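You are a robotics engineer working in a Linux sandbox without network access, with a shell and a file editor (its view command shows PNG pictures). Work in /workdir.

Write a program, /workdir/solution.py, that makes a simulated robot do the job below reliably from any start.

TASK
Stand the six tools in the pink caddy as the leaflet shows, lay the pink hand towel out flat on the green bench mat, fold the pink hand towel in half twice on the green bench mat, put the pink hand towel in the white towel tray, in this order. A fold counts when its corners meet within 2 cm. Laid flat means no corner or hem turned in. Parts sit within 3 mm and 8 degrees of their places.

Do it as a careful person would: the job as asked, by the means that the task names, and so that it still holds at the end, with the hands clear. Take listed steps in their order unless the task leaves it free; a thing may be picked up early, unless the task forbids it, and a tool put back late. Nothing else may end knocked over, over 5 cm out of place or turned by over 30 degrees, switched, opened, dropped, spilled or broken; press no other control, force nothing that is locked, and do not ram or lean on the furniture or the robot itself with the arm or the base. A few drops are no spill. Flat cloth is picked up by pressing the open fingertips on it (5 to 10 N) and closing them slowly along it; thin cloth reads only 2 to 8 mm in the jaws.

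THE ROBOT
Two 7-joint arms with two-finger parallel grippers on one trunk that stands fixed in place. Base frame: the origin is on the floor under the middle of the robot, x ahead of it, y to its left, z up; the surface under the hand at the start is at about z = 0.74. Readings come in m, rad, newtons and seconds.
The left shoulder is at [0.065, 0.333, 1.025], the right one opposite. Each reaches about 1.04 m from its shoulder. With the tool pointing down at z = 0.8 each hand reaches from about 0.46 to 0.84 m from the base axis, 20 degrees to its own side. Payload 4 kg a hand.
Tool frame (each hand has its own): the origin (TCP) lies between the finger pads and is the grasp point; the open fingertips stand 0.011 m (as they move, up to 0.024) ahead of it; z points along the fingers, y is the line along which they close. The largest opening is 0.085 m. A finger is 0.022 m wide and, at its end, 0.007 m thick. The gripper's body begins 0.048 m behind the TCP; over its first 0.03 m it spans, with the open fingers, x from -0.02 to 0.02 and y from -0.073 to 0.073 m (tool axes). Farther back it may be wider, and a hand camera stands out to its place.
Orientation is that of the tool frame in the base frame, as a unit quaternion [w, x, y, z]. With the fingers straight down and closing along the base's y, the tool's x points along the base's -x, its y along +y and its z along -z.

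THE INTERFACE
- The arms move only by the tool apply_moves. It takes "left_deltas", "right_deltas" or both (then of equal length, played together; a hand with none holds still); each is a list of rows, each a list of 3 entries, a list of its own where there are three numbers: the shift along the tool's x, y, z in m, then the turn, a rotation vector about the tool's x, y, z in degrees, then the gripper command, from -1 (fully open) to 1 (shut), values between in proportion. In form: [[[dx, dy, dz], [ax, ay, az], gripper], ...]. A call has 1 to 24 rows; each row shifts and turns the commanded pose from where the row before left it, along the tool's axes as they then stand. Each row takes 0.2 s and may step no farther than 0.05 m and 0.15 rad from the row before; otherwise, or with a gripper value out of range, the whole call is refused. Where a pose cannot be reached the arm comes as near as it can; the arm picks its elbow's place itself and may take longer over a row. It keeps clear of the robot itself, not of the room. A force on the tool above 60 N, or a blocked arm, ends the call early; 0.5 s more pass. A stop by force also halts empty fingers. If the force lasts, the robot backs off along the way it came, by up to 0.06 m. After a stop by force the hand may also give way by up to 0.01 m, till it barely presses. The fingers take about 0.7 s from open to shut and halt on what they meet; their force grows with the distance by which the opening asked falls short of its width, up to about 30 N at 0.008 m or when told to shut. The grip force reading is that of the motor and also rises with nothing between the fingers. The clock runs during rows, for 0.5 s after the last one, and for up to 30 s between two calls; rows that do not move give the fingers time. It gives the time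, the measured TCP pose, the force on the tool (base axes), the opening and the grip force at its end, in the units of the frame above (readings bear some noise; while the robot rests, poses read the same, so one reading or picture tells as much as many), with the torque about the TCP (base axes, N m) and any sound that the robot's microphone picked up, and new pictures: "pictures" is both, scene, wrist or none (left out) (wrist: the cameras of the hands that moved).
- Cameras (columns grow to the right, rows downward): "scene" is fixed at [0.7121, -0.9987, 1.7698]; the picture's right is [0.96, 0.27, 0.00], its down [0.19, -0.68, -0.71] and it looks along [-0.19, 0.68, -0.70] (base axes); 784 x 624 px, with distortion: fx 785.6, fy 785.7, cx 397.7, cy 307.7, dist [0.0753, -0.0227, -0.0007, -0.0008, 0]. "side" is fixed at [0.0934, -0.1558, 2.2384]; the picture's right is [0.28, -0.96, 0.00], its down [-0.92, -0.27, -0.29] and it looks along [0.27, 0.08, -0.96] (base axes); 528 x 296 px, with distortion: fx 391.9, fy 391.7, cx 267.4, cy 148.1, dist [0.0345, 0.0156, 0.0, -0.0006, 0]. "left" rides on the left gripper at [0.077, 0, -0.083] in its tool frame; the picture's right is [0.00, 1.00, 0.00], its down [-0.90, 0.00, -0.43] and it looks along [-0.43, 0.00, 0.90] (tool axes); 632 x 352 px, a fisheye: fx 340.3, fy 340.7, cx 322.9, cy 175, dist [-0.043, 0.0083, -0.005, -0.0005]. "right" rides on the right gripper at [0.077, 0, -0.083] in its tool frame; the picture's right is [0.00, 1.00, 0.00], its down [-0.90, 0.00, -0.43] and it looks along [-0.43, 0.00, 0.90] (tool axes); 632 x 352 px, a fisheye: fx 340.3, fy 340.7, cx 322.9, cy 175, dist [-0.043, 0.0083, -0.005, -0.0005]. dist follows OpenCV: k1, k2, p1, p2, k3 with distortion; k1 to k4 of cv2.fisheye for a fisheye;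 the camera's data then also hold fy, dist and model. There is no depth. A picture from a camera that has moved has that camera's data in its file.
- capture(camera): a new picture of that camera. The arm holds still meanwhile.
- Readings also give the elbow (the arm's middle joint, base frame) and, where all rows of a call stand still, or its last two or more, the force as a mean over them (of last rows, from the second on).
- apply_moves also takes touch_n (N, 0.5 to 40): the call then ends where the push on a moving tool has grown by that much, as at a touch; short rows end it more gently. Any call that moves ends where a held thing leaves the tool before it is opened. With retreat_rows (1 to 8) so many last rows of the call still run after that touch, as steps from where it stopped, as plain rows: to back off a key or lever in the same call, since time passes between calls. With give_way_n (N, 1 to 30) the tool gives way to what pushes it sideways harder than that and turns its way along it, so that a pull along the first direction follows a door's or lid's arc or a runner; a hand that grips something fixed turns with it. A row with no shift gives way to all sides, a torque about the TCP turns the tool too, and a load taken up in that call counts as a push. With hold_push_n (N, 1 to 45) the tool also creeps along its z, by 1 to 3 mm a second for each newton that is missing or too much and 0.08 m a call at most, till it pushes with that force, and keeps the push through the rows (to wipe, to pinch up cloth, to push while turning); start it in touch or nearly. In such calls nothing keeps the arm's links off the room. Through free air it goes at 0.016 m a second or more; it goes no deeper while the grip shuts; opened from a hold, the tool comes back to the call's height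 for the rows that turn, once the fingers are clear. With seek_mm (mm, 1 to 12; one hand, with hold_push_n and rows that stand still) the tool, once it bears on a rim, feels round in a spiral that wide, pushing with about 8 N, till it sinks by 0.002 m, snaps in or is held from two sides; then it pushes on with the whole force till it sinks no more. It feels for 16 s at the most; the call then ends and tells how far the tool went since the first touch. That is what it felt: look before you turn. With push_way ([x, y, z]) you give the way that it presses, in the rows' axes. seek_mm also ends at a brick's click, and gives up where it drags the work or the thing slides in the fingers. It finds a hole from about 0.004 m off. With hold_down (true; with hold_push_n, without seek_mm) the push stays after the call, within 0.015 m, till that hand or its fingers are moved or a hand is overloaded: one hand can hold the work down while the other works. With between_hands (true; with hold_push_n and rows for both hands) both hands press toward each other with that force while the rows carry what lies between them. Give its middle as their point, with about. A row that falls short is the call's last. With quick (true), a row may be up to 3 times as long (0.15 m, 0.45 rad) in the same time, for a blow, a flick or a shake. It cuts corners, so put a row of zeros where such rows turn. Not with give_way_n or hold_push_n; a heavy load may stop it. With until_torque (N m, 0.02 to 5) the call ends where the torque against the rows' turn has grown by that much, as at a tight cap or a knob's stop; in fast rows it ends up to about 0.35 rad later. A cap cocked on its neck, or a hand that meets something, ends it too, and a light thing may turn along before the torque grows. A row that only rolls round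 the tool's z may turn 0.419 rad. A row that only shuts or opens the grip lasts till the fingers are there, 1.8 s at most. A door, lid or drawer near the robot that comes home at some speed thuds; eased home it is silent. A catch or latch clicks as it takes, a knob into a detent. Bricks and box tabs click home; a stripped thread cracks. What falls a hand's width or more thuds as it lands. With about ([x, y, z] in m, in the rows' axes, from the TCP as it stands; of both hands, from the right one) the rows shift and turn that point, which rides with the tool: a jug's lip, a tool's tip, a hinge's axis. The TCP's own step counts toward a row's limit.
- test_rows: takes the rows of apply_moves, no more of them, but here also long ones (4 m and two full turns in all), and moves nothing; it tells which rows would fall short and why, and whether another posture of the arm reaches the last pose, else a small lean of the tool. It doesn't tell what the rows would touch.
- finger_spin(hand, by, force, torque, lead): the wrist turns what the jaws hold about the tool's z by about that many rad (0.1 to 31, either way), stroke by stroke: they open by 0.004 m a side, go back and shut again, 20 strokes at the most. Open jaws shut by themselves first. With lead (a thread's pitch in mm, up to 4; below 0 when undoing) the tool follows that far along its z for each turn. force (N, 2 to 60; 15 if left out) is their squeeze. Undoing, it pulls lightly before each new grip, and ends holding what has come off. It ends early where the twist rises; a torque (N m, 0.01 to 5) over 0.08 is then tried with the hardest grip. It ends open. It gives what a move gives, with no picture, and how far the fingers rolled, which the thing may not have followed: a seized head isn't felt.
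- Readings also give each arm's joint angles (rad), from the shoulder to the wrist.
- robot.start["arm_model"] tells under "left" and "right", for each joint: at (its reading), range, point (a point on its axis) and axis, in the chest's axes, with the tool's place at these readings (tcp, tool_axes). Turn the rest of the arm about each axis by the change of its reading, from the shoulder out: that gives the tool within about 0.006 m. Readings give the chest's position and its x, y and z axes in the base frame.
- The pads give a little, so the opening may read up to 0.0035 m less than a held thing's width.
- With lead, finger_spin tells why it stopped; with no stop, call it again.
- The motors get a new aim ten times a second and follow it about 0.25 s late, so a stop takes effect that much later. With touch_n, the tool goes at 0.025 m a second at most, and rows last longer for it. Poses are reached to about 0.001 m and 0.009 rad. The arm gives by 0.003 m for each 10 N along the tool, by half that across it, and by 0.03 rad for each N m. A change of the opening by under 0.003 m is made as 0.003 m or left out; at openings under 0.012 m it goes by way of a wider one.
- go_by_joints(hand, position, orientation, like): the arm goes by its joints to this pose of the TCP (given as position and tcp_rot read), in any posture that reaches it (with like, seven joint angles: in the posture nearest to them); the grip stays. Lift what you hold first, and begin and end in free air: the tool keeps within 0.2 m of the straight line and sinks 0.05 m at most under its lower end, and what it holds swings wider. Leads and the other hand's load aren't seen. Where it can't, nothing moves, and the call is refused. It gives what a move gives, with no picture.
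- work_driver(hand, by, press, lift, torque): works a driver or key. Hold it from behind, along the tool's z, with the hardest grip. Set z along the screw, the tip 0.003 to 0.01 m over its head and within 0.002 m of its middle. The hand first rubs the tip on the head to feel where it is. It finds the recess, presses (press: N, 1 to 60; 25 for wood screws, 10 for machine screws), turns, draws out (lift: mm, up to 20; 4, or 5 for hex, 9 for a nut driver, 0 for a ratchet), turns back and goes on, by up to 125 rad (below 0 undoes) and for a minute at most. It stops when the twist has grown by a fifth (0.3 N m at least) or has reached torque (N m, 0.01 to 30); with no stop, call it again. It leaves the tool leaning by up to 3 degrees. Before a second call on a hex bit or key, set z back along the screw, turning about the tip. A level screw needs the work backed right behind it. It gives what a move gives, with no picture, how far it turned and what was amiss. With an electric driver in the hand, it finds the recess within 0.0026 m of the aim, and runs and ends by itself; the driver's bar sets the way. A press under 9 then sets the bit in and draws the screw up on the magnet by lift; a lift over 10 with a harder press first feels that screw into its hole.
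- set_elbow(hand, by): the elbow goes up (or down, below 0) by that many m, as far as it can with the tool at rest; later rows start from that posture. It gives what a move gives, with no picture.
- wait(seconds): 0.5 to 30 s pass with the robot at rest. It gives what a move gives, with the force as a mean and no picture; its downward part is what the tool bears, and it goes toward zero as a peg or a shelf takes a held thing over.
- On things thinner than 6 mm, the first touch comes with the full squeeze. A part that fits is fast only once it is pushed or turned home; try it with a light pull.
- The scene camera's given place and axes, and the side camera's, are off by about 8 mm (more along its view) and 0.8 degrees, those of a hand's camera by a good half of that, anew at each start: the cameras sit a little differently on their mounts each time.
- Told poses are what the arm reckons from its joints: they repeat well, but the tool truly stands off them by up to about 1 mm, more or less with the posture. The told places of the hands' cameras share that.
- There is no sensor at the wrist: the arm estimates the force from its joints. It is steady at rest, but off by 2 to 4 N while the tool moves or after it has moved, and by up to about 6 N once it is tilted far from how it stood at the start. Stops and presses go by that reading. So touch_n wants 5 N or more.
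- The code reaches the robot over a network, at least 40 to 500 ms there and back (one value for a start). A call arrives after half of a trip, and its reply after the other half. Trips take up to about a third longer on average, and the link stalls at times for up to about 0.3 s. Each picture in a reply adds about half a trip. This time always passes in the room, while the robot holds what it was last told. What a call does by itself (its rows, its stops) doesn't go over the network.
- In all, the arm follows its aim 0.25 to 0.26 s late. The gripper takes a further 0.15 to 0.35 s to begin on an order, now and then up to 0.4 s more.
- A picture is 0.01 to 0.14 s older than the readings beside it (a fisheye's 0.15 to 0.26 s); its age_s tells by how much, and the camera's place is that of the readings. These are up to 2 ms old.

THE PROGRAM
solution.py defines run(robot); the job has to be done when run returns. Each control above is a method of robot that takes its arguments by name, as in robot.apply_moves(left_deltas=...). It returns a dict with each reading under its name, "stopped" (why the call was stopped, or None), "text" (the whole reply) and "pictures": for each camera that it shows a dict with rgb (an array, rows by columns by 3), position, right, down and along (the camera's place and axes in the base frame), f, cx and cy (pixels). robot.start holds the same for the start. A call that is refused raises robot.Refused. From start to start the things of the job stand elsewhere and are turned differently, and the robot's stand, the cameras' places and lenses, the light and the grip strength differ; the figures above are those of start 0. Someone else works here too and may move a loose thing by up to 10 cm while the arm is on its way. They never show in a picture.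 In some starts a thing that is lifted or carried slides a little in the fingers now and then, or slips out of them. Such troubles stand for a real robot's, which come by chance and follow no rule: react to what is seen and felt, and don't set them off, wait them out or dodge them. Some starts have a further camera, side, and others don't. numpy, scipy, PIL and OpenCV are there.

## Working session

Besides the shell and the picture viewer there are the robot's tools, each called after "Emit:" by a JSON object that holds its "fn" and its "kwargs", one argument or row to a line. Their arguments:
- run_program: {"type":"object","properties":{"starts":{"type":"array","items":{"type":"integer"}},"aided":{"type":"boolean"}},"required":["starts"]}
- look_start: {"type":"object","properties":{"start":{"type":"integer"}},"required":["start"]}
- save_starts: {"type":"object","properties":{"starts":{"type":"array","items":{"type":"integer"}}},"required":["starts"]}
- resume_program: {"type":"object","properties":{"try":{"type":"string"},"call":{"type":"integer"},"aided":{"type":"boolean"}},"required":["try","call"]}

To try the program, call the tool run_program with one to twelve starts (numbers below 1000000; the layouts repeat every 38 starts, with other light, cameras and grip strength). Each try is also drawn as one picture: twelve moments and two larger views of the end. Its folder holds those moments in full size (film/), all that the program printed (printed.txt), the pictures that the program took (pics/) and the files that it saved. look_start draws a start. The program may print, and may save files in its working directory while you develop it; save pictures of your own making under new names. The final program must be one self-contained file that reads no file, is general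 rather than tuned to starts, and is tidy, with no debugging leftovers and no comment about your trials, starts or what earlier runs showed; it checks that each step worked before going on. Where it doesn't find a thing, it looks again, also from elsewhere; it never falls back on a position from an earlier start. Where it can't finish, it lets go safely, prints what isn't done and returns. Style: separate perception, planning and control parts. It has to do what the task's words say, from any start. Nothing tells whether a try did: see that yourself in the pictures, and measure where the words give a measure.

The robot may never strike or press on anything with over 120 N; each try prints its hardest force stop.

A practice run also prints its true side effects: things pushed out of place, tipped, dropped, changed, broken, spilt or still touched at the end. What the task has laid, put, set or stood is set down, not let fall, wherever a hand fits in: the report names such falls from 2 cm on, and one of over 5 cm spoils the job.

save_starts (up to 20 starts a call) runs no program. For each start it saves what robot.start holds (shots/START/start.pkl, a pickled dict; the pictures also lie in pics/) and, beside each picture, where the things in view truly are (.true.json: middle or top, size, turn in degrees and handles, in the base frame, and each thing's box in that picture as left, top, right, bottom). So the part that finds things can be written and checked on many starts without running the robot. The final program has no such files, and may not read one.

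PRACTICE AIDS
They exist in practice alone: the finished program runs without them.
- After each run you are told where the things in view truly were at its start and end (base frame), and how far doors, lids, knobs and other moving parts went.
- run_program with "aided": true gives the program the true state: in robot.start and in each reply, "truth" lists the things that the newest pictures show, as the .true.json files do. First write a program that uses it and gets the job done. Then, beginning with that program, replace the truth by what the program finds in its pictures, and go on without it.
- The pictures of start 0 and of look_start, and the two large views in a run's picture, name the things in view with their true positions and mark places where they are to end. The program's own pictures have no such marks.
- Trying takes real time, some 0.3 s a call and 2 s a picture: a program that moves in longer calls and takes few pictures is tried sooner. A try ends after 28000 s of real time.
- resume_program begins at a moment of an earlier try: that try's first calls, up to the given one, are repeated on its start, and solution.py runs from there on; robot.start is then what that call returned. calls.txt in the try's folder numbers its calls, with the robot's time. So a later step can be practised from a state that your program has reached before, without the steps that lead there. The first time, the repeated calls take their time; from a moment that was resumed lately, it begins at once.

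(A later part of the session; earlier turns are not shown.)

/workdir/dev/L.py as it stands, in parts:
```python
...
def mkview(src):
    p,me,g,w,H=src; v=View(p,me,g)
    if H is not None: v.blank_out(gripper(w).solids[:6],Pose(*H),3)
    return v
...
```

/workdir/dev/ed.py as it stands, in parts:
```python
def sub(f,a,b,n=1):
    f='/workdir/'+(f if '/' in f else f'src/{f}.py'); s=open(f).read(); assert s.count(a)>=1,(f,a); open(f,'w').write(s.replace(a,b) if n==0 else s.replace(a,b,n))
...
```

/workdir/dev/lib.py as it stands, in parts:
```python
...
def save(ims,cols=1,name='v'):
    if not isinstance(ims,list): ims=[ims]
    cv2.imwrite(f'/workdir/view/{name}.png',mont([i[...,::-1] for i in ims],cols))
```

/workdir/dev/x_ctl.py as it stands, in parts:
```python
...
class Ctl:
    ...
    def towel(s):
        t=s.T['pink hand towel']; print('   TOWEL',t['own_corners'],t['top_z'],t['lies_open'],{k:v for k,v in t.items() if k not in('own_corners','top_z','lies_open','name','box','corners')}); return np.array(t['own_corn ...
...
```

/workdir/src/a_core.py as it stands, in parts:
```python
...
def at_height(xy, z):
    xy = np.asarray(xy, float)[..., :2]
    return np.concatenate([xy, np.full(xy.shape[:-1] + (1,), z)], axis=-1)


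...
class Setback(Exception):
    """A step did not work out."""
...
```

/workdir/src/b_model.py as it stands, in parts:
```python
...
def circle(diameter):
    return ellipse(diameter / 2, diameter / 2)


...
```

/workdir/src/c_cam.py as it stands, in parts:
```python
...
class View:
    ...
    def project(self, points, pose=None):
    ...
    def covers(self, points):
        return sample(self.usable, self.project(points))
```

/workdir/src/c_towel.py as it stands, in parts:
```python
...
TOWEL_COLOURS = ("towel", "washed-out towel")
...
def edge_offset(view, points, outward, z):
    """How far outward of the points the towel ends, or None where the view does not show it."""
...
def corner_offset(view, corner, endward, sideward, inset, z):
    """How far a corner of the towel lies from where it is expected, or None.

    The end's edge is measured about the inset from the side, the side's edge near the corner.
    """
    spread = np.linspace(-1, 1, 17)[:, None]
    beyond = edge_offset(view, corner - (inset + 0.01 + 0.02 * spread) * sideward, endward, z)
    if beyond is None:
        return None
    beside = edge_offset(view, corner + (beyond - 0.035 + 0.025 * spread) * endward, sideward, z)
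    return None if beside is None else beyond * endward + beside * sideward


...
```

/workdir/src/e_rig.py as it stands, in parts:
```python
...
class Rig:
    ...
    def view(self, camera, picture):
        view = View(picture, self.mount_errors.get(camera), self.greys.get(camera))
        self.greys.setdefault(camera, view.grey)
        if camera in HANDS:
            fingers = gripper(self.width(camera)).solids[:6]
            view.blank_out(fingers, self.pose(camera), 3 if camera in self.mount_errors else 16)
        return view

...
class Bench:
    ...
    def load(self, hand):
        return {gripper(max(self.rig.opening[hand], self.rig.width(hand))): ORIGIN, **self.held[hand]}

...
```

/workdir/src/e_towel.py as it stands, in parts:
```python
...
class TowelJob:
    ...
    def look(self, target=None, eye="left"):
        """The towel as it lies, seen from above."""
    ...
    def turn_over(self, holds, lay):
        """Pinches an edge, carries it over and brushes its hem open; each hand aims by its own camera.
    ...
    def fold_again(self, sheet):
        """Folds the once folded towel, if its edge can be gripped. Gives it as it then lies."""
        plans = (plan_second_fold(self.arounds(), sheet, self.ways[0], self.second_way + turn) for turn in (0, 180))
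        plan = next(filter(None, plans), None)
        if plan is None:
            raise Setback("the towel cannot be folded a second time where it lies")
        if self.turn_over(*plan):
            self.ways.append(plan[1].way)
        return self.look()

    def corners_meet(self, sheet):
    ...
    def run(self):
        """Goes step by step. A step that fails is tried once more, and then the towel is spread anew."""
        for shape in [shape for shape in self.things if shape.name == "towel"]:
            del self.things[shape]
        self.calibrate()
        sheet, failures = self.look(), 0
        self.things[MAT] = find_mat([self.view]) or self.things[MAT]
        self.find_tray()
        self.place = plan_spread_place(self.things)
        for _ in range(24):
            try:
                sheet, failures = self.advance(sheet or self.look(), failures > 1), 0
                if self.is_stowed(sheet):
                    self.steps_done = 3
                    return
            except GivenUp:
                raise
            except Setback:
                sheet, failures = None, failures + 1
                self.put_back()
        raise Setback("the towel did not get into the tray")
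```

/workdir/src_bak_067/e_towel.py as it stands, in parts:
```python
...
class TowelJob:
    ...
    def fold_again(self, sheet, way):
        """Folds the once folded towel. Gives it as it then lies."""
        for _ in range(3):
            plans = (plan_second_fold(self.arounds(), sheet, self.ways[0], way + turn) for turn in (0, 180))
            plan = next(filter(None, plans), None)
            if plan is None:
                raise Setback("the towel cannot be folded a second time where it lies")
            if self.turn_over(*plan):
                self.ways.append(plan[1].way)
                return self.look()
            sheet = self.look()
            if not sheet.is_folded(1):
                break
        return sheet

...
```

```bash
cd /workdir && cat src/c_find.py && cat dev/t32.py dev/t36.py dev/L.py
```

```text
# ---------------------------------------------------------------- finding things


class Chart:
    """A grid over a part of the bench; rows run along x, columns along y."""

    def __init__(self, low, high, cell):
        self.low, self.cell = np.array(low[:2], float), cell
        self.xy = np.moveaxis(np.mgrid[low[0]:high[0]:cell, low[1]:high[1]:cell], 0, -1)

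    def index(self, xy):
        """Column and row of places on the bench."""
        return ((np.asarray(xy)[..., :2] - self.low) / self.cell)[..., ::-1]

    def place(self, index):
        return self.low + np.asarray(index, float)[..., ::-1] * self.cell

    def shows(self, views, colours, z):
        points = at_height(self.xy, z)
        return np.max([view.shows(colour, points) for view in views for colour in colours], axis=0)


def bench_chart(mat, cell):
    return Chart(mat.p[:2] + [BENCH_FRONT - 0.02, -0.75], mat.p[:2] + [0.26, 0.63], cell)


def off_footprint(shape, pose, xy):
    """How far places on the bench lie outside an upright thing's footprint; below 0 inside."""
    solid = shape.solids[0]
    return (pose.to_local(at_height(xy, 0.0))[..., :2] @ solid.normals[:-2, :2].T - solid.offsets[:-2]).max(axis=-1)


def best_stamp(shape, evidence, chart, yaws, band, ring):
    """Where the footprint has most evidence in a band inside its rim and least in a ring outside.

    Gives the pose and the difference of the two means.
    """
    count = math.ceil((np.linalg.norm(shape.footprint, axis=1).max() + ring) / chart.cell)
    stamp = np.moveaxis(np.mgrid[-count:count + 1, -count:count + 1], 0, -1) * chart.cell
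    best = (None, -np.inf)
    for yaw in yaws:
        depth = off_footprint(shape, upright((0, 0), 0, yaw), stamp)
        inside, outside = ramp(depth, -band, 0, chart.cell), ramp(depth, 0, ring, chart.cell)
        kernel = (inside / inside.sum() - outside / outside.sum()).astype(np.float32)
        score = cv2.filter2D(evidence.astype(np.float32), -1, kernel, borderType=cv2.BORDER_CONSTANT)
        cell = np.unravel_index(score.argmax(), score.shape)
        if score[cell] > best[1]:
            best = (upright(chart.xy[cell], BENCH_Z, yaw), float(score[cell]))
    return best


def find_mat(views):
    chart = Chart((0.0, -0.8), (1.2, 0.8), 0.005)
    pose, score = best_stamp(MAT, chart.shows(views, ("mat", "towel"), BENCH_Z), chart, [0], 0.06, 0.04)
    return pose if score > 0.2 else None


def find_holder(shape, views, things):
    """The caddy or the board; its holes tell which way round it stands."""
    chart = bench_chart(things[MAT], 0.004)
    evidence = chart.shows(views, [shape.solids[0].colour], BENCH_Z + 0.7 * shape.height)
    pose, score = best_stamp(shape, evidence, chart, range(0, 180, 4), 0.025, 0.02)
    if score < 0.25:
        return None
    fits = [track(shape, pose @ Pose(np.zeros(3), rot("z", turn)), views, things, (12, 8, 5, 3, 2), (0.01, 0.01, 0.1))
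            for turn in (0, 180)]
    pose, fit = max(fits, key=lambda found: found[1].met)
    return pose if fit.share > 0.25 else None


def shows_both_ends(view, shape, pose):
    ends = np.outer([-1, 1], [shape.footprint[:, 0].max() + 0.01, 0, 0]) + UP * shape.height
    return view.covers(pose.to_world(ends)).min() > 0.5


def find_tray(view, mat):
    """The tray, by the thin bright line of its rim."""
    chart = bench_chart(mat, 0.0025)
    _, saturation, light = view.image_tones
    ridge = cv2.morphologyEx(np.log(light), cv2.MORPH_TOPHAT, np.ones((7, 7), np.uint8))
    ridge = np.minimum(ridge / 0.1, 1.0) * (saturation < 0.15) * (light > 0.7) * view.usable
    evidence = sample(ridge.astype(np.float32), view.project(at_height(chart.xy, BENCH_Z + TRAY.height)))
    pose, score = best_stamp(TRAY, evidence, chart, np.arange(-90, 90, 1.5), 0.004, 0.012)
    return pose if score > 0.25 else None


def likeness(tool, feet, axis, views):
    """How well the views show a tool with its foot at each of these places and its top along the axis."""
    score = {solid.colour: np.zeros(len(feet)) for solid in tool.solids}
    count = {solid.colour: np.zeros(len(feet)) for solid in tool.solids}
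    for view in views:
        front = view.pose.p - feet - axis * tool.height / 2
        front = unit(front - (front @ axis)[:, None] * axis)
        side = np.cross(axis, front)
        for solid in tool.solids:
            near, far = solid.offsets[:-2].min(), np.linalg.norm(solid.corners[:, :2], axis=1).max() + 0.004
            probes = [(feet + z * axis + near * front, [feet + z * axis + sign * far * side for sign in (-1, 1)], 1)
                      for z in np.arange(solid.z0 + 0.004, solid.z1, 0.008)]
            if solid is tool.solids[-1]:
                top = feet + tool.height * axis
                probes.append((top, [top - far * front + 0.003 * axis], 3))
            for inside, outside, weight in probes:
                beside = 0 if solid.colour == "white" else np.mean([view.shows(solid.colour, p) for p in outside], axis=0)
                score[solid.colour] += weight * view.shows(solid.colour, inside) * (1 - 0.7 * beside)
                count[solid.colour] += weight * view.covers(inside)
    shares = [score[colour] / (count[colour] + 1) for colour in score]
    return (np.mean(shares, axis=0) + np.min(shares, axis=0)) / 2


def tool_guesses(tool, views, things):
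    """Poses worth a closer look: in either socket, standing loose, lying."""
    guesses = [socket(tool, holder, things[holder]) for holder in (BOARD, CADDY) if holder in things]
    xy = bench_chart(things[MAT], 0.003).xy.reshape(-1, 2)
    key = [solid for solid in tool.solids if solid.colour != "white"][-1]
    stances = [[upright((0, 0), BENCH_Z, 0)], [lying(tool, (0, 0), bearing) for bearing in range(0, 360, 12)]]
    for poses in stances:
        spots = at_height(xy, poses[0].to_world(key.centre)[2])
        spots = spots[np.mean([view.shows(key.colour, spots) for view in views], axis=0) > 0.55 - 0.1 * min(len(views), 3)]
        spots = spots[::len(spots) * len(poses) // 20000 + 1]
        if len(spots):
            feet = [spots - pose.R @ key.centre for pose in poses]
            scores = np.array([likeness(tool, f, pose.R[:, 2], views) for f, pose in zip(feet, poses)])
            k, i = np.unravel_index(scores.argmax(), scores.shape)
            turns = [0] if len(poses) > 1 else range(0, tool.symmetry, ROUND if tool.symmetry == ROUND else tool.symmetry // 8)
            if scores[k, i] > 0.2:
                guesses += [Pose(feet[k][i], poses[k].R @ rot("z", turn)) for turn in turns]
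    return guesses


def stands(pose):
    return pose.R[2, 2] > 0.9


def find_tool(tool, views, things):
    """The pose of a tool that the views bear out best, or None."""
    best, most = None, 0.0
    for guess in tool_guesses(tool, views, things):
        in_socket = stands(guess) and guess.p[2] > BENCH_Z + BOARD_FLOOR / 2
        pose, fit = track(tool, guess, views, things, leeway=(0.001, 0.001, 0.01) if in_socket else (0.005, 0.005, 0.2))
        if in_socket:
            possible = np.linalg.norm(pose.p - guess.p) < 0.005
        else:
            possible = not stands(pose) or all(off_footprint(holder, things[holder], pose.p) > 0
                                               for holder in (BOARD, CADDY) if holder in things)
        colours = likeness(tool, pose.p[None], pose.R[:, 2], views)[0]
        score = colours * fit.share * math.sqrt(fit.met)
        if possible and fit.met >= 20 and fit.share > 0.25 and colours > 0.2 and score > most:
            best, most = guess if in_socket else pose, score
    return best


def find_held(tool, held, hand, view, others, pushed):
    """How a tool sits in the hand, where it last sat as held; None if the view does not show it there.

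    It may have slid along its length or, above all once it has been pushed, tipped between the pads.
    """
    pads = Pose([0, 0, 0.008])

    def placed(slide, tip, turn, roll, across=0.0, sideways=0.0):
        in_pads = pads.nudged([across, sideways, 0, roll, tip, 0]) @ pads.inverse()
        return in_pads @ held.nudged([0, 0, -slide, 0, 0, turn])

    def sighting(x):
        pose = placed(*x[:6])
        return Sighting(view, tool, hand @ Pose(pose.p, np.diag([1, 1 - x[6], 1]) @ pose.R), others, by_colour=False)

    slides = np.outer(np.arange(-7 if pushed else 1, 15), [0.002, 0])
    tips = np.outer(np.radians(np.arange(-20, 21)), [0, 1])
    kinds = [(np.zeros((1, 2)), 0.0), (slides, 0.075 if pushed else 0.035), (tips, 0.035 if pushed else 0.075)]
    turns, rolls = (np.radians(np.arange(-24, 30, 12)), (-0.06, 0, 0.06)) if tool.creased else ([0], [0])
    leeway = [0.002, 0.015, *((0.1, 0.02) if tool.creased else (0.003, 0.005)), 0.0003, 0.0004, tool.give / 8 + 1e-4]
    found = []
    for turn, roll, (slips, doubt) in itertools.product(turns, rolls, kinds):
        start = np.array([0, 0, turn, roll, 0, 0, tool.give])
        poses = [hand @ placed(*slip, turn, roll) for slip in slips]
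        start[:2] = slips[edge_evidence(sighting(start), poses, blur=2, lengthwise=0.1).argmax()]
        x = start + fit_edges(lambda x: [sighting(start + x)], leeway, (5, 3, 2)).values
        clarity = edge_evidence(sighting(x), [sighting(x).pose])[0]
        found.append((clarity - doubt, clarity, x))
    _, clarity, x = max(found, key=lambda entry: entry[0])
    return placed(*x[:6]) if clarity > 0.6 else None


def seen_at(tool, pose, view, things):
    """How clearly (0 to 1) the view shows a tool within a millimetre or two of a pose; None if it is out of sight."""
    def sighting(x):
        return Sighting(view, tool, slid(pose, x), without(things, tool), by_colour=False)

    fit = fit_edges(lambda x: [sighting(x)], (0.0008, 0.0008, 0.1 if tool.creased else 0.01), (4, 3, 2))
    return edge_evidence(sighting(fit.values), [slid(pose, fit.values)])[0] if fit.expected >= 30 else None
exec(open('/workdir/dev/L.py').read())
name=sys.argv[1]; rng=np.random.default_rng(0); pert=len(sys.argv)>3
for k,d in enumerate(helds((sys.argv[2] if len(sys.argv)>2 else '068_*')+'/d*')):
    t=d['tool']
    if name not in t.name: continue
    v=mkview(d['view']); x=d['truth'].get(t.name,{})
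    W={s:P for s,P in true_world(d['truth']).items() if s is not t and s in TOOLS}
    t0=time.time(); r=find_held(t,d['held'],d['hand'],v,W,False); dt=time.time()-t0
    _,cl,xx=max(DBG,key=lambda f:f[0])
    if not pert:
        def e(P): return (d['hand'].R.T@(np.array(x['centre'])-(d['hand']@P).to_world(UP*t.height/2))*1e3).round(1)
        print(d['f'][9:],'fit',r and e(r),'x',(xx*[1e3,57.3,57.3,57.3,1e3,1e3,100]).round(0),'cl %.2f'%cl,'t',x['tilt'],'y',round(wrap(x['yaw']-(d['hand']@d['held']).yaw,t.symmetry),1),'%.1fs'%dt)
    elif r is not None:
        out=[]
        for sl,tp in ((5,0),(12,0),(0,4),(0,-4),(-4,9),(3,-12)):
            pads=Pose([0,0,0.008]); h=pads.nudged([0,0,0,0,-math.radians(tp),0])@pads.inverse()@r.nudged([0,0,sl*1e-3,0,0,0])
            q=find_held(t,h,d['hand'],v,W,tp!=0)
            out.append('None' if q is None else '%.0f,%.0f'%((q.p-r.p)[0]*1e3,(q.p-r.p)[2]*1e3))
        print(d['f'][9:],*out,end=' | ')
exec(open('/workdir/dev/L.py').read())
ims=[]; g=None
for d in helds(sys.argv[1]+'/d*'):
    t=d['tool']
    if sys.argv[2] not in t.name: continue
    g=g or d['held']; v=mkview(d['view']); W={s:P for s,P in true_world(d['truth']).items() if s is not t and s is not MAT}
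    s=Sighting(v,t,d['hand']@g,W,by_colour=False); uv=v.project((d['hand']@g).to_world(UP*t.height/2))
    ims+=[crop(cv2.resize(v.rgb,None,fx=3,fy=3,interpolation=cv2.INTER_CUBIC),uv,70,3),crop(overlay(s,3),uv,70,3)]
    pads=Pose([0,0,0.008]); tips=np.arange(-20,21,2)
    print(d['f'],(edge_evidence(s,[d['hand']@pads.nudged([0,0,0,0,math.radians(a),0])@pads.inverse()@g for a in tips],2,0.1)*100).round().astype(int), edge_evidence(s,[s.pose]))
save(ims,4)
exec(open('/workdir/dev/lib.py').read())
cal=pickle.load(open('/workdir/dev/cal005.pkl','rb'))
TN={t.name:t for t in TOOLS}
def true_world(T):
    W={}
    for t in TOOLS:
        x=T.get(t.name)
        if x and not x['tilt']: W[t]=upright(x['centre'],x['foot_top_z'][0],x['yaw'])
    for sh,n in((CADDY,'manicure caddy'),(BOARD,'left manicure caddy parts board')): W[sh]=upright(T[n]['centre'],0.74,T[n]['yaw'])
    W[MAT]=upright(T['green bench mat']['top'],0.74,0); W[TRAY]=upright(T['towel tray']['top'],0.74,T['towel tray']['yaw'])
    return W
def overlay(s,sc=2,im=None,col=(0,255,255)):
    if im is None: im=cv2.resize(s.view.rgb,None,fx=sc,fy=sc,interpolation=cv2.INTER_CUBIC)
    for pts,al,c,mid,h in expected_edges(s):
        for u in s.view.project(s.pose.to_world(pts),s.camera): cv2.circle(im,(int((u[0]+.5)*sc),int((u[1]+.5)*sc)),1 if sc>2 else 0,col,-1)
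    return im
def draw(v,W,sc=2):
    im=None
    for sh,P in W.items(): im=overlay(Sighting(v,sh,P,without(W,sh)),sc,im)
    return im

def err(P,Q,per=360):
    if P is None: return 'None'
    return f"({(P.p[0]-Q.p[0])*1e3:.1f},{(P.p[1]-Q.p[1])*1e3:.1f},{(P.p[2]-Q.p[2])*1e3:.0f},{wrap(P.yaw-Q.yaw,per):.1f})"

def mkview(src):
    p,me,g,w,H=src; v=View(p,me,g)
    if H is not None: v.blank_out(gripper(w).solids[:6],Pose(*H),3)
    return v
def helds(pat):
    for f in sorted(glob.glob(f'/workdir/runs/{pat}_held.pkl')):
        d=pickle.load(open(f,'rb')); d['f']=f.split('/')[-2][:12]+'/'+f.split('/')[-1][:4]; d['tool']=TN[d['tool']]; d['held']=Pose(*d['held']); d['hand']=Pose(*d['hand']); yield d
def mount(run):
    l=[x for x in open(rundir(run)+'/log.txt') if ' calibrate' in x][0]; return np.array([float(t) for t in l.split('[')[1].split(']')[0].split()][:6])*1e-3
def views(run,cam='left'):
    P=pics(run,cam); g=View(P[0]).grey; me=mount(run) if cam=='left' else None
    for p in P[1:]:
        v=View(p,me,g); v.file=p['file']; yield v
def crop(im,uv,half,sc):
    im=cv2.copyMakeBorder(im,half*sc,half*sc,half*sc,half*sc,0); x,y=int(uv[0]*sc),int(uv[1]*sc); return im[y:y+2*half*sc,x:x+2*half*sc]
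```

```bash
cd /workdir && ls runs/069_start153/ | grep corner | head -8; cat > dev/t37.py <<'EOF'
exec(open('/workdir/dev/L.py').read())
ims=[]
for f in sys.argv[1:]:
    d=pickle.load(open(f,'rb')); v=mkview(d['view']); corner,endward,sideward,inset,z=d['args']
    im=cv2.resize(v.rgb,None,fx=2,fy=2,interpolation=cv2.INTER_CUBIC)
    spread=np.linspace(-1,1,17)[:,None]
    pts=corner-(inset+0.01+0.02*spread)*sideward
    for p in pts:
        for s in (-0.035,0,0.035):
            u=v.project(at_height((p+s*endward)[None],z))[0]; cv2.circle(im,(int(u[0]*2),int(u[1]*2)),1,(0,255,255),-1)
    b=edge_offset(v,pts,endward,z); print(f,'beyond',b)
    if b is not None:
        pts=corner+(b-0.035+0.025*spread)*endward
        for p in pts:
            for s in (-0.035,0,0.035):
                u=v.project(at_height((p+s*sideward)[None],z))[0]; cv2.circle(im,(int(u[0]*2),int(u[1]*2)),1,(255,255,0),-1)
        print('beside',edge_offset(v,pts,sideward,z))
    m=np.max([v.colour_map(c) for c in TOWEL_COLOURS],axis=0) if hasattr(v,'colour_map') else None
    ims.append(im)
save(ims,1)
EOF
timeout 100 python3 dev/t37.py $(ls runs/069_start153/*corner.pkl | sed -n 5,6p); cat src/c_cam.py
```

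```text
d188_corner.pkl
d189_corner.pkl
d196_corner.pkl
d197_corner.pkl
d212_corner.pkl
d221_corner.pkl
d230_corner.pkl
d239_corner.pkl
runs/069_start153/d212_corner.pkl beyond 2.7755575615628914e-17
beside None
runs/069_start153/d221_corner.pkl beyond -0.0004999999999999727
beside None


# ======================================================================================
# Perception
# ======================================================================================


def grey_of(rgb, known=None):
    """The logarithm of the colour that the grey bench top has in a picture.

    With the grey that the same camera showed before, only the brightness is found anew.
    """
    pixels = np.log(cv2.blur(rgb, (5, 5))[::4, ::4].reshape(-1, 3) + 6.0)
    pixels = pixels[pixels.mean(axis=1) > 4.2]
    grey = np.full(3, 5.1) if known is None else known
    for width in (0.25, 0.1, 0.05) if known is None else (0.06,):
        plain = pixels[np.ptp(pixels - grey, axis=1) < width]
        if len(plain) > 600:
            cast = np.median(plain - plain.mean(axis=1, keepdims=True), axis=0) if known is None else grey
            grey = cast - cast.mean() + np.median(plain.mean(axis=1))
    return grey


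def ramp(value, low, high, soft):
    return np.clip((value - low) / soft + 0.5, 0, 1) * np.clip((high - value) / soft + 0.5, 0, 1)


def colour_match(tones, colour):
    """How well (0 to 1) the tones, as View.tones gives them, fit a named colour."""
    (hue, saturation, light), (hues, saturations, lights) = tones, COLOURS[colour]
    match = ramp(light, *lights, 0.06) * ramp(saturation, *saturations, 0.03)
    if hues:
        half = (hues[1] - hues[0]) / 2
        match = match * ramp(wrap(hue - hues[0] - half), -half, half, 3.0)
    return match.astype(np.float32)


def sample(image, pixels):
    """Bilinear lookup at any array of pixel positions; 0 outside the picture."""
    flat = np.asarray(pixels, np.float32).reshape(-1, 2)
    grid = np.resize(flat, (len(flat) // 1024 + 1, 1024, 2))
    values = cv2.remap(image, grid, None, cv2.INTER_LINEAR).reshape((-1,) + image.shape[2:])
    return values[:len(flat)].reshape(np.shape(pixels)[:-1] + image.shape[2:])


class View:
    """One picture with its camera model."""

    def __init__(self, picture, mount_error=None, known_grey=None):
        self.rgb = np.ascontiguousarray(picture["rgb"], np.uint8)
        self.image = cv2.GaussianBlur(self.rgb.astype(np.float32), (0, 0), 0.7)
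        self.grey = grey_of(self.rgb, known_grey)
        self.image_tones = self.tones(self.image)
        self.usable = np.ones(self.rgb.shape[:2], np.float32)
        self.matches = {}
        u, _, v = np.linalg.svd(np.array([picture["right"], picture["down"], picture["along"]], float).T)
        self.told = Pose(picture["position"], u @ v)
        self.pose = self.told if mount_error is None else self.told.nudged(mount_error)
        self.focal = np.array([picture["f"], picture.get("fy", picture["f"])], float)
        self.centre = np.array([picture["cx"], picture["cy"]], float)
        self.dist = np.array(picture.get("dist", np.zeros(5)), float)
        self.fisheye = picture.get("model") == "fisheye"

    def tones(self, colours):
        """Hue (degrees), saturation and lightness, with the camera's colour cast taken out."""
        red, green, blue = np.moveaxis((colours + 6.0) * np.exp(-self.grey).astype(np.float32), -1, 0)
        light = np.maximum(np.maximum(red, green), blue)
        hue = np.degrees(np.arctan2(math.sqrt(3) * (green - blue), 2 * red - green - blue))
        return hue, (light - np.minimum(np.minimum(red, green), blue)) / (light + 0.03), light

    def match(self, colour):
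        if colour not in self.matches:
            self.matches[colour] = colour_match(self.image_tones, colour) * self.usable
        return self.matches[colour]

    def blank_out(self, solids, pose, border):
        """Marks what these solids cover, and so many pixels around, as not to be used."""
        for solid in solids:
            hull = cv2.convexHull(np.round(self.project(pose.to_world(solid.corners))).astype(np.int32))
            cv2.fillConvexPoly(self.usable, hull, 0.0)
            cv2.polylines(self.usable, [hull], True, 0.0, 2 * border)
        self.matches = {}

    def project(self, points, pose=None):
        X, k = (pose or self.pose).to_local(points), self.dist
        if self.fisheye:
            r = np.hypot(X[..., 0], X[..., 1]) + 1e-12
            t = np.minimum(np.arctan2(r, X[..., 2]), 1.5)
            t2 = t * t
            xy = X[..., :2] * (t * (1 + t2 * (k[0] + t2 * (k[1] + t2 * (k[2] + t2 * k[3])))) / r)[..., None]
        else:
            x, y = np.moveaxis(np.clip(X[..., :2] / np.maximum(X[..., 2:], 1e-3), -1.5, 1.5), -1, 0)
            r2 = x * x + y * y
            gain = 1 + r2 * (k[0] + r2 * (k[1] + r2 * k[4]))
            xy = np.stack([x * gain + 2 * k[2] * x * y + k[3] * (r2 + 2 * x * x),
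                           y * gain + 2 * k[3] * x * y + k[2] * (r2 + 2 * y * y)], axis=-1)
        return xy * self.focal + self.centre

    def shows(self, colour, points):
        return sample(self.match(colour), self.project(points))

    def covers(self, points):
        return sample(self.usable, self.project(points))
```

View /workdir/view/v.png

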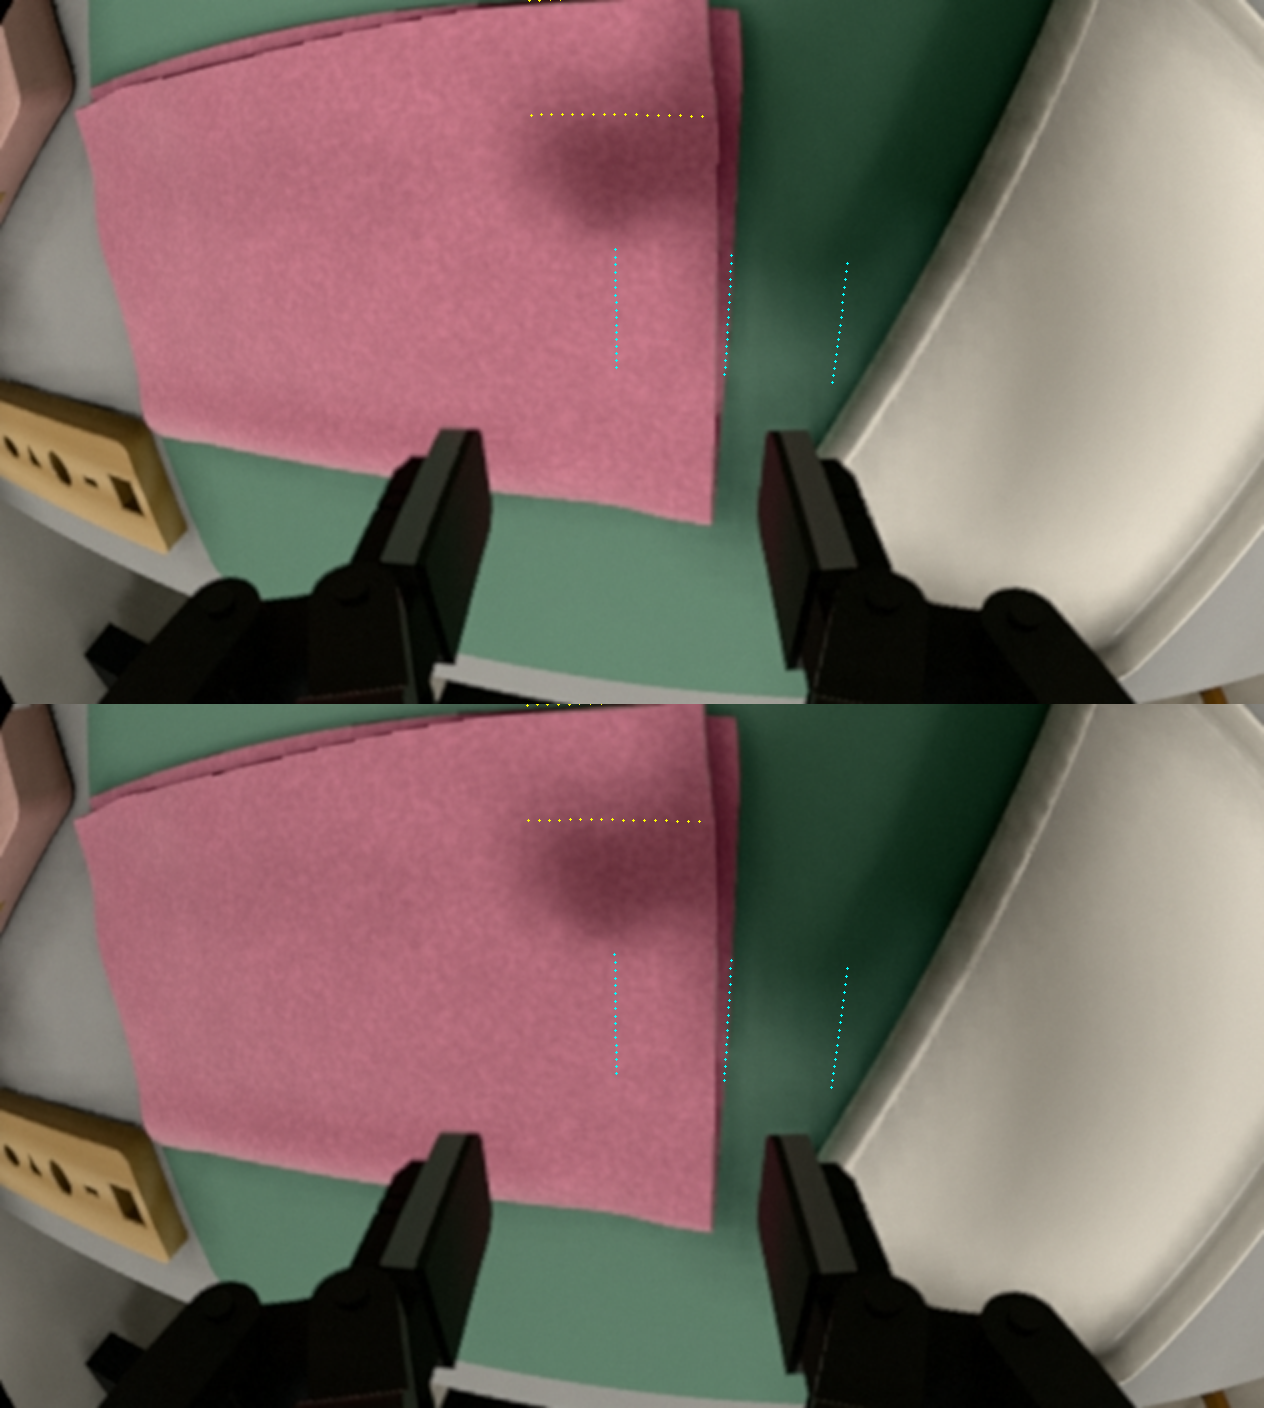

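```bash
cd /workdir && cat > /tmp/e1.py <<'EOF'
exec(open('/workdir/dev/ed.py').read())
sub('c_towel','''    The end's edge is measured about the inset from the side, the side's edge near the corner.
    """''','''    The end's edge is measured about the inset from the side; the side's edge near the corner, if it is in view.
    """''')
sub('c_towel','''    beside = edge_offset(view, corner + (beyond - 0.035 + 0.025 * spread) * endward, sideward, z)
    return None if beside is None else beyond * endward + beside * sideward
''','''    side = corner + (beyond - 0.035 + 0.025 * spread) * endward
    beside = edge_offset(view, side, sideward, z)
    if beside is None and view.covers(at_height(side + 0.012 * sideward, z)).mean() < 0.5:
        beside = 0.0
    return None if beside is None else beyond * endward + beside * sideward
''')
sub('e_towel','''        """Folds the once folded towel, if its edge can be gripped. Gives it as it then lies."""''','''        """Folds the once folded towel. Gives it as it then lies."""''')
sub('e_towel','''        if self.turn_over(*plan):
            self.ways.append(plan[1].way)
        return self.look()
''','''        if not self.turn_over(*plan):
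            raise Setback("the folded towel's edge could not be gripped")
        self.ways.append(plan[1].way)
        return self.look()
''')
sub('e_towel','''is tried once more, and then''','''is tried twice more, and then''')
sub('e_towel','''failures > 1), 0''','''failures > 2), 0''')
EOF
cat dev/ed.py; python3 /tmp/e1.py; grep -c "CORNER None" runs/06[6-9]*/log.txt | grep -v ":0"; sed -n 1,140p src/d_cloth.py
```

```text
def sub(f,a,b,n=1):
    f='/workdir/'+(f if '/' in f else f'src/{f}.py'); s=open(f).read(); assert s.count(a)>=1,(f,a); open(f,'w').write(s.replace(a,b) if n==0 else s.replace(a,b,n))
def cut(f,a,b,new):
    f='/workdir/'+(f if '/' in f else f'src/{f}.py'); s=open(f).read(); i=s.index(a); j=s.index(b,i) if b else len(s); open(f,'w').write(s[:i]+new+s[j:])
runs/068_start121/log.txt:1
runs/068_start126/log.txt:1
runs/069_start153/log.txt:19


# ---------------------------------------------------------------- pinching and laying cloth

PINCH_OPENING, PEEL_OPENING, PACKET_OPENING, HOVER, WIPE = 0.05, 0.03, 0.06, 0.06, 0.025
HEM_INSET, SIDE_INSET = PINCH_OPENING / 2 + 0.01, 0.014
PITCHES = (0, 12, -12, 24, -24)
FARTHEST_HANG, HANDY_REACH, FIRST_SKEW = 0.21, 0.5, 2.15


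@dataclass
class Pinch:
    """Where on the towel a hand takes hold: for each turn off the best closing line, the place.

    The best closing line has the heading outward, toward the edge that will lead. With a lean
    the rear finger stands lower than the front one.
    """
    outward: float
    places: dict
    side: int = 0
    layers: int = 1
    opening: float = PINCH_OPENING
    lean: float = 0.0

    @property
    def point(self):
        return next(iter(self.places.values()))


@dataclass
class Lay:
    """How hanging cloth of some length is laid: the hands go the way and end about a point, at most span apart.

    They start so far back that the lower hem is dragged a little, which keeps it from turning under.
    At the end the pinched pleat is wiped out, and the cloth so much farther ahead.
    """
    end: np.ndarray
    way: float
    length: float
    span: float
    drag: float
    wipes, tilts, leans = True, (0, 15, 30, 45, -15), (0,) * 9

    def curve(self, side, span):
        """The fingertips' way on one side (1 is left, going forward)."""
        share = np.linspace(1, 0, 8)
        back = np.r_[(self.length + self.drag) * share * (0.55 + 0.45 * share), 0.0]
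        xy = self.end + side * span / 2 * direction(self.way + 90) - np.outer(back, direction(self.way))
        return np.c_[xy, BENCH_Z + np.r_[0.025 + self.length * share, 0.006 + CLOTH]]

    def lifting(self, pose, top):
        halfway = pose.toward(top, 0.5)
        return [pose.raised(0.05), halfway.raised(min(0.05, 0.5 * (top.p[2] - pose.p[2]))), top]

    def leaving(self, R, opening):
        """How a hand with these axes lets go: its two shifts, and the opening."""
        ahead = at_height(direction(self.way), 0.0)
        return opening / 2 * R[:, 1] * np.sign(R[:, 1] @ ahead), WIPE * ahead, opening + 0.005


@dataclass
class Stowing:
    """How the folded towel is drawn by its crease over the tray's rim, to lie about a middle.

    The hand leans back meanwhile. This keeps the bend that the layers have at the pinch, so they do not shear.
    """
    start: np.ndarray
    middle: np.ndarray
    way: float
    lean: float
    span, wipes, tilts = 0.0, False, (0,)

    @property
    def leans(self):
        return self.lean * np.array([1, 1, 1, 1, 0.7, 0.3])

    def curve(self, side, span):
        ahead = np.maximum([-0.112, -0.062, -0.032, -0.007, 0.018, 0.04], (self.start - self.middle) @ direction(self.way))
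        heights = np.array([0.07, 0.07, 0.065, 0.052, 0.038, 0.028])
        return np.c_[self.middle + np.outer(ahead, direction(self.way)), BENCH_Z + heights]

    def lifting(self, pose, top):
        R = leaning(pose.R, heading(pose.R[:2, 1] * np.sign(pose.R[:2, 1] @ direction(self.way))), 0.8 * self.lean)
        return [by_fingertips(pose.to_world(UP * fingertip_reach(0.0)) + 0.055 * UP, R), top]

    def leaving(self, R, opening):
        ahead = at_height(direction(self.way), 0.0)
        return 0.015 * ahead + 0.004 * UP, 0.012 * ahead + 0.02 * UP, 0.035


@dataclass
class Fold:
    """The measures of a fold.

    The layers are pinched at an inset from the side, by leaning hands. These come down to a height
    over the bench, short of the mirror image of their pinches by what the crease takes up.
    """
    layers: int
    thickness: float
    opening: float
    hem: float
    inset: float
    lean: float
    height: float
    short: float
    release: float
    brush: tuple

    @property
    def slide(self):
        return self.opening / 2 - 0.004


FIRST_FOLDS = (Fold(1, CLOTH, 0.026, 0.008, 0.022, 4, 0.021, 0.009, 0.021, ((0.015, 0.004), (0.015, 0.015))),
               Fold(1, CLOTH, 0.04, 0.014, 0.024, 4, 0.024, 0.013, 0.026, ((0.026, 0.005), (0.015, 0.015))))
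SECOND_FOLD = Fold(2, 4 * CLOTH, 0.05, 0.017, 0.086, 8, 0.035, 0.0165, 0.03, ((0.045, -0.005), (0.015, 0.015)))


@dataclass
class Turnover:
    """How an edge is laid on the opposite one: on each side the fingertips go in an arc from their start.

    The goals are the corners that stay down, and the skew (degrees) turns the upper half against them.
    At the end the fingers open a little and brush the hem forward, so that it falls flat.
    """
    fold: Fold
    way: float
    length: float
    skew: float
    starts: dict
    goals: dict
    wipes, tilts, leans = False, Lay.tilts, Lay.leans

    @property
    def span(self):
        return np.linalg.norm(self.starts[max(self.starts)] - self.starts[min(self.starts)])

    def end(self, side):
        start, across = self.starts[side], direction(self.way + 90)
        reach = self.goals[side] - side * self.fold.inset * across - start
```

```bash
cd /workdir && grep -h INHAND runs/069_*/log.txt | awk '{$1="";$2="";print}' | grep -i -E "pen|balm" | head -80
```

```text
  INHAND balm stick true-nominal [-0.2 1.4 0.3] true-fit [ 0. 1.4 -0.3] fit tip [-0. -0. 0.] tilt 1 yaw 0.1
  INHAND balm stick true-nominal [ 0.2 1.5 -0.5] true-fit [ 0. 1.5 -0.6] fit tip [ 0. 0. -0.] tilt 1 yaw -0.4
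  INHAND corrector pen true-nominal [ 1.7 0.7 -0.3] true-fit [ 2.2 0.5 -1.5] fit tip [-0. -0. -0.] tilt 0 yaw 0.4
  INHAND corrector pen true-nominal [ 2.2 0.9 -0.8] true-fit [ 2.4 0.9 -1.8] fit tip [ 0. 0. -0.] tilt 0 yaw -0.0
  INHAND corrector pen true-nominal [ 2.8 0.7 -2.4] true-fit [ 2.5 0.9 -2. ] fit tip [ 0. -0. -0.] tilt 1 yaw 0.4
  INHAND balm stick true-nominal [-0. 1.4 0.5] true-fit [ 0.1 1.4 -0.3] fit tip [-0. 0. -0.] tilt 0 yaw -0.1
  INHAND balm stick true-nominal [-0.3 1.7 -1.9] true-fit [-0.6 1.2 -1.2] fit tip [0. 0. 0.] tilt 0 yaw 0.5
  INHAND balm stick true-nominal [-0.3 0.8 -0.1] true-fit [-0.2 0.9 0.3] fit tip [ 0. -0. 0.] tilt 1 yaw 0.1
  INHAND corrector pen true-nominal [1. 2.5 0.5] true-fit [ 1.7 2.4 -1.2] fit tip [-0. 1. -0.] tilt 0 yaw 0.0
  INHAND corrector pen true-nominal [ 1.1 2.9 -1.9] true-fit [ 1. 3.2 -3.2] fit tip [-0. -1. -0.] tilt 1 yaw 0.0
  INHAND balm stick true-nominal [-0.3 -0.8 0.6] true-fit [-0.4 -0.4 0.8] fit tip [ 0. -1. 0.] tilt 0 yaw 0.1
  INHAND balm stick true-nominal [-0.2 -0.6 0.3] true-fit [-0.3 -0.6 -2.1] fit tip [ 0. 0. -0.] tilt 1 yaw 0.1
  INHAND corrector pen true-nominal [ 0.5 -0.6 0.3] true-fit [-0.5 -0.8 0.2] fit tip [-0. 0. -0.] tilt 1 yaw -0.1
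  INHAND corrector pen true-nominal [-0.4 -0. -0.3] true-fit [-0.7 -0.3 -0.8] fit tip [-0. 0. -0.] tilt 1 yaw -0.1
  INHAND balm stick true-nominal [-0.1 -0.9 0.7] true-fit [-0.5 -0.5 -0.3] fit tip [ 0. -1. -0.] tilt 0 yaw -0.6
  INHAND balm stick true-nominal [-0.7 -1. -1.4] true-fit [-0.5 -1. -2. ] fit tip [-0. 0. 0.] tilt 1 yaw 0.0
  INHAND balm stick true-nominal [-0.3 -1.3 -1.5] true-fit [-0.6 1.2 -1.1] fit tip [ 0. -7. 0.] tilt 1 yaw -0.2
  INHAND balm stick true-nominal [-0.8 -0.1 -0.3] true-fit [-0.7 -2. -1.5] fit tip [ 0. 5. -0.] tilt 8 yaw -0.4
  INHAND balm stick true-nominal [-0.9 -0.6 -1.3] true-fit [-1.2 -0.8 -0.9] fit tip [ 0. 1. -0.] tilt 2 yaw 0.4
  INHAND balm stick true-nominal [-0.9 -0.3 -1.7] true-fit [-0.9 -0.2 -1.9] fit tip [-0. -0. 0.] tilt 2 yaw 0.1
  INHAND corrector pen true-nominal [ 0.5 -0.9 -0.5] true-fit [-0. -1.4 0.2] fit tip [-1. 0. -0.] tilt 0 yaw -0.2
  INHAND corrector pen true-nominal [ 0.1 -1.5 0.4] true-fit [ 0.1 -1.5 0.1] fit tip [ 0. -0. -0.] tilt 1 yaw 0.5
  INHAND balm stick true-nominal [ 0.6 -1.6 0.2] true-fit [ 0.8 -1.3 -1.2] fit tip [-0. -1. -0.] tilt 1 yaw -0.2
  INHAND balm stick true-nominal [ 0.2 -0.8 -1.7] true-fit [ 0.1 -0.9 -1.5] fit tip [0. 0. 0.] tilt 1 yaw -0.7
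  INHAND corrector pen true-nominal [1.1 0.7 0.6] true-fit [ 1.4 0.7 -0.6] fit tip [-0. 0. 0.] tilt 1 yaw -0.0
  INHAND corrector pen true-nominal [ 1.1 0.7 -1.9] true-fit [ 0.8 0.7 -1.8] fit tip [ 0. -0. -0.] tilt 1 yaw -0.0
  INHAND balm stick true-nominal [ 0.8 -1.1 0.3] true-fit [ 0.3 -1. -0.7] fit tip [ 0. -1. 0.] tilt 0 yaw -0.2
  INHAND balm stick true-nominal [-0.5 -1.3 -2.2] true-fit [-0.4 -1.2 -0.3] fit tip [-0. 0. 0.] tilt 1 yaw -0.4
  INHAND balm stick true-nominal [ 0.9 -0.9 0.5] true-fit [ 1.6 -0.9 22.1] fit tip [ 0. -0. 0.] tilt 2 yaw 0.0
  INHAND corrector pen true-nominal [ 1.4 1.8 -1.1] true-fit [ 1.2 1.3 -0.7] fit tip [0. 0. 0.] tilt 0 yaw -0.2
  INHAND corrector pen true-nominal [ 1.1 0.4 -0.3] true-fit [ 1.3 0.7 -0.8] fit tip [-0. -0. -0.] tilt 1 yaw 0.5
  INHAND corrector pen true-nominal [ 1.5 1. -1.8] true-fit [ 1.3 0.8 -1.2] fit tip [0. 0. 0.] tilt 1 yaw 0.2
  INHAND balm stick true-nominal [-0. -0.9 -0. ] true-fit [ 0.1 -0.8 -0.8] fit tip [-0. -0. 0.] tilt 1 yaw 0.5
  INHAND balm stick true-nominal [-0.7 -1. -0.8] true-fit [-0.7 -1. -0.9] fit tip [ 0. -0. -0.] tilt 1 yaw 0.5
  INHAND corrector pen true-nominal [1.8 0.4 0.3] true-fit [2.7 2.5 0.1] fit tip [-0. -6. -0.] tilt 1 yaw 0.5
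  INHAND corrector pen true-nominal [3.2 2.4 0.5] true-fit [2.9 2.4 0.5] fit tip [0. 0. 0.] tilt 6 yaw -0.0
  INHAND corrector pen true-nominal [2.5 1.5 0.9] true-fit [ 2.2 1.2 -0.5] fit tip [0. 1. 0.] tilt 3 yaw 0.5
  INHAND corrector pen true-nominal [ 2.9 1.5 -0.1] true-fit [ 3.3 3.1 -0.2] fit tip [ 0. -5. -0.] tilt 3 yaw 0.6
  INHAND corrector pen true-nominal [3.1 2.6 0.1] true-fit [ 4.7 9.1 -1.6] fit tip [ -0. -20. 0.] tilt 2 yaw 0.5
  INHAND corrector pen true-nominal [4. 9.2 2.1] true-fit [4.1 6. 2.5] fit tip [-1. 9. 0.] tilt 22 yaw 0.5
  INHAND balm stick true-nominal [-0.3 -0.6 0.7] true-fit [-0.1 -0.4 -0.6] fit tip [-0. -1. -0.] tilt 1 yaw 0.3
  INHAND balm stick true-nominal [-0.7 -0.7 -2.3] true-fit [-0.5 -0.8 -2.1] fit tip [-0. -0. 0.] tilt 1 yaw 0.3
  INHAND corrector pen true-nominal [1.3 1. 0.5] true-fit [ 1.7 0.7 -0.3] fit tip [-0. 0. -0.] tilt 0 yaw -0.4
  INHAND corrector pen true-nominal [ 1.8 0.2 -0.5] true-fit [ 1.7 -0. -1.3] fit tip [ 0. 0. -0.] tilt 1 yaw -0.4
  INHAND balm stick true-nominal [-0.2 0.3 0.7] true-fit [-0.6 0.8 0.3] fit tip [ 0. -0. 0.] tilt 0 yaw -0.4
  INHAND balm stick true-nominal [-0.2 1.3 0.1] true-fit [-0.3 1.5 0.1] fit tip [ 0. -0. 0.] tilt 1 yaw 0.1
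  INHAND corrector pen true-nominal [3.5 1.7 0.4] true-fit [ 3. 1.4 -1.2] fit tip [-0. 1. -0.] tilt 1 yaw -0.2
  INHAND corrector pen true-nominal [ 2.3 1.3 -1.5] true-fit [ 2.4 1.5 -2.8] fit tip [-0. -1. -0.] tilt 1 yaw -0.3
  INHAND corrector pen true-nominal [ 3.2 1.7 -2.9] true-fit [ 2.6 0.6 -3.8] fit tip [0. 4. 0.] tilt 1 yaw -0.2
  INHAND balm stick true-nominal [-0. -0.8 0.4] true-fit [-0.3 -0.6 -0.7] fit tip [ 0. -0. -0.] tilt 1 yaw 0.2
  INHAND balm stick true-nominal [-0.7 -1.1 -1.7] true-fit [-0.8 -1. -0.6] fit tip [-0. -0. 0.] tilt 0 yaw 0.2
  INHAND corrector pen true-nominal [2.4 0.2 0.1] true-fit [2.9 0.1 1.1] fit tip [-0. -0. 0.] tilt 1 yaw 0.3
  INHAND corrector pen true-nominal [3.2 0. 1.3] true-fit [ 3.1 -0.4 -0. ] fit tip [-0. 1. -0.] tilt 1 yaw 0.3
  INHAND corrector pen true-nominal [ 2.3 0.2 -0.3] true-fit [ 2. 0.2 -3.8] fit tip [-0. -0. -0.] tilt 1 yaw 0.2
  INHAND balm stick true-nominal [-0.9 -0.8 -0.4] true-fit [-1. -0.6 -1.2] fit tip [ 0. -0. -0.] tilt 0 yaw -0.2
  INHAND balm stick true-nominal [-0.9 -0.3 -0.4] true-fit [-1.1 -0.2 -0.2] fit tip [0. 0. 0.] tilt 0 yaw -0.2
  INHAND corrector pen true-nominal [-0.4 -0.1 0.2] true-fit [0.1 0.3 1. ] fit tip [-1. 1. -0.] tilt 0 yaw -0.2
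  INHAND corrector pen true-nominal [-0.5 0.7 0.9] true-fit [-0.5 0.9 1.1] fit tip [-0. -0. -0.] tilt 1 yaw 0.3
  INHAND balm stick true-nominal [ 0.3 -0.3 0. ] true-fit [-0.3 -0.4 2.5] fit tip [-0. -1. -0.] tilt 0 yaw 0.2
  INHAND balm stick true-nominal [-0.9 0.1 1.9] true-fit [-0.7 0.3 2.9] fit tip [-0. 1. -0.] tilt 1 yaw 0.3
  INHAND balm stick true-nominal [-0.3 0.4 3.2] true-fit [-0.1 0.3 3.4] fit tip [0. 0. 0.] tilt 1 yaw 0.0
  INHAND corrector pen true-nominal [ 0.8 -1. -0.1] true-fit [ 0.9 -0.8 -0.6] fit tip [-0. -0. -0.] tilt 0 yaw 0.1
  INHAND corrector pen true-nominal [ 0.8 0.4 -0. ] true-fit [0.8 0.1 0.1] fit tip [-0. 0. 0.] tilt 0 yaw -0.3
```

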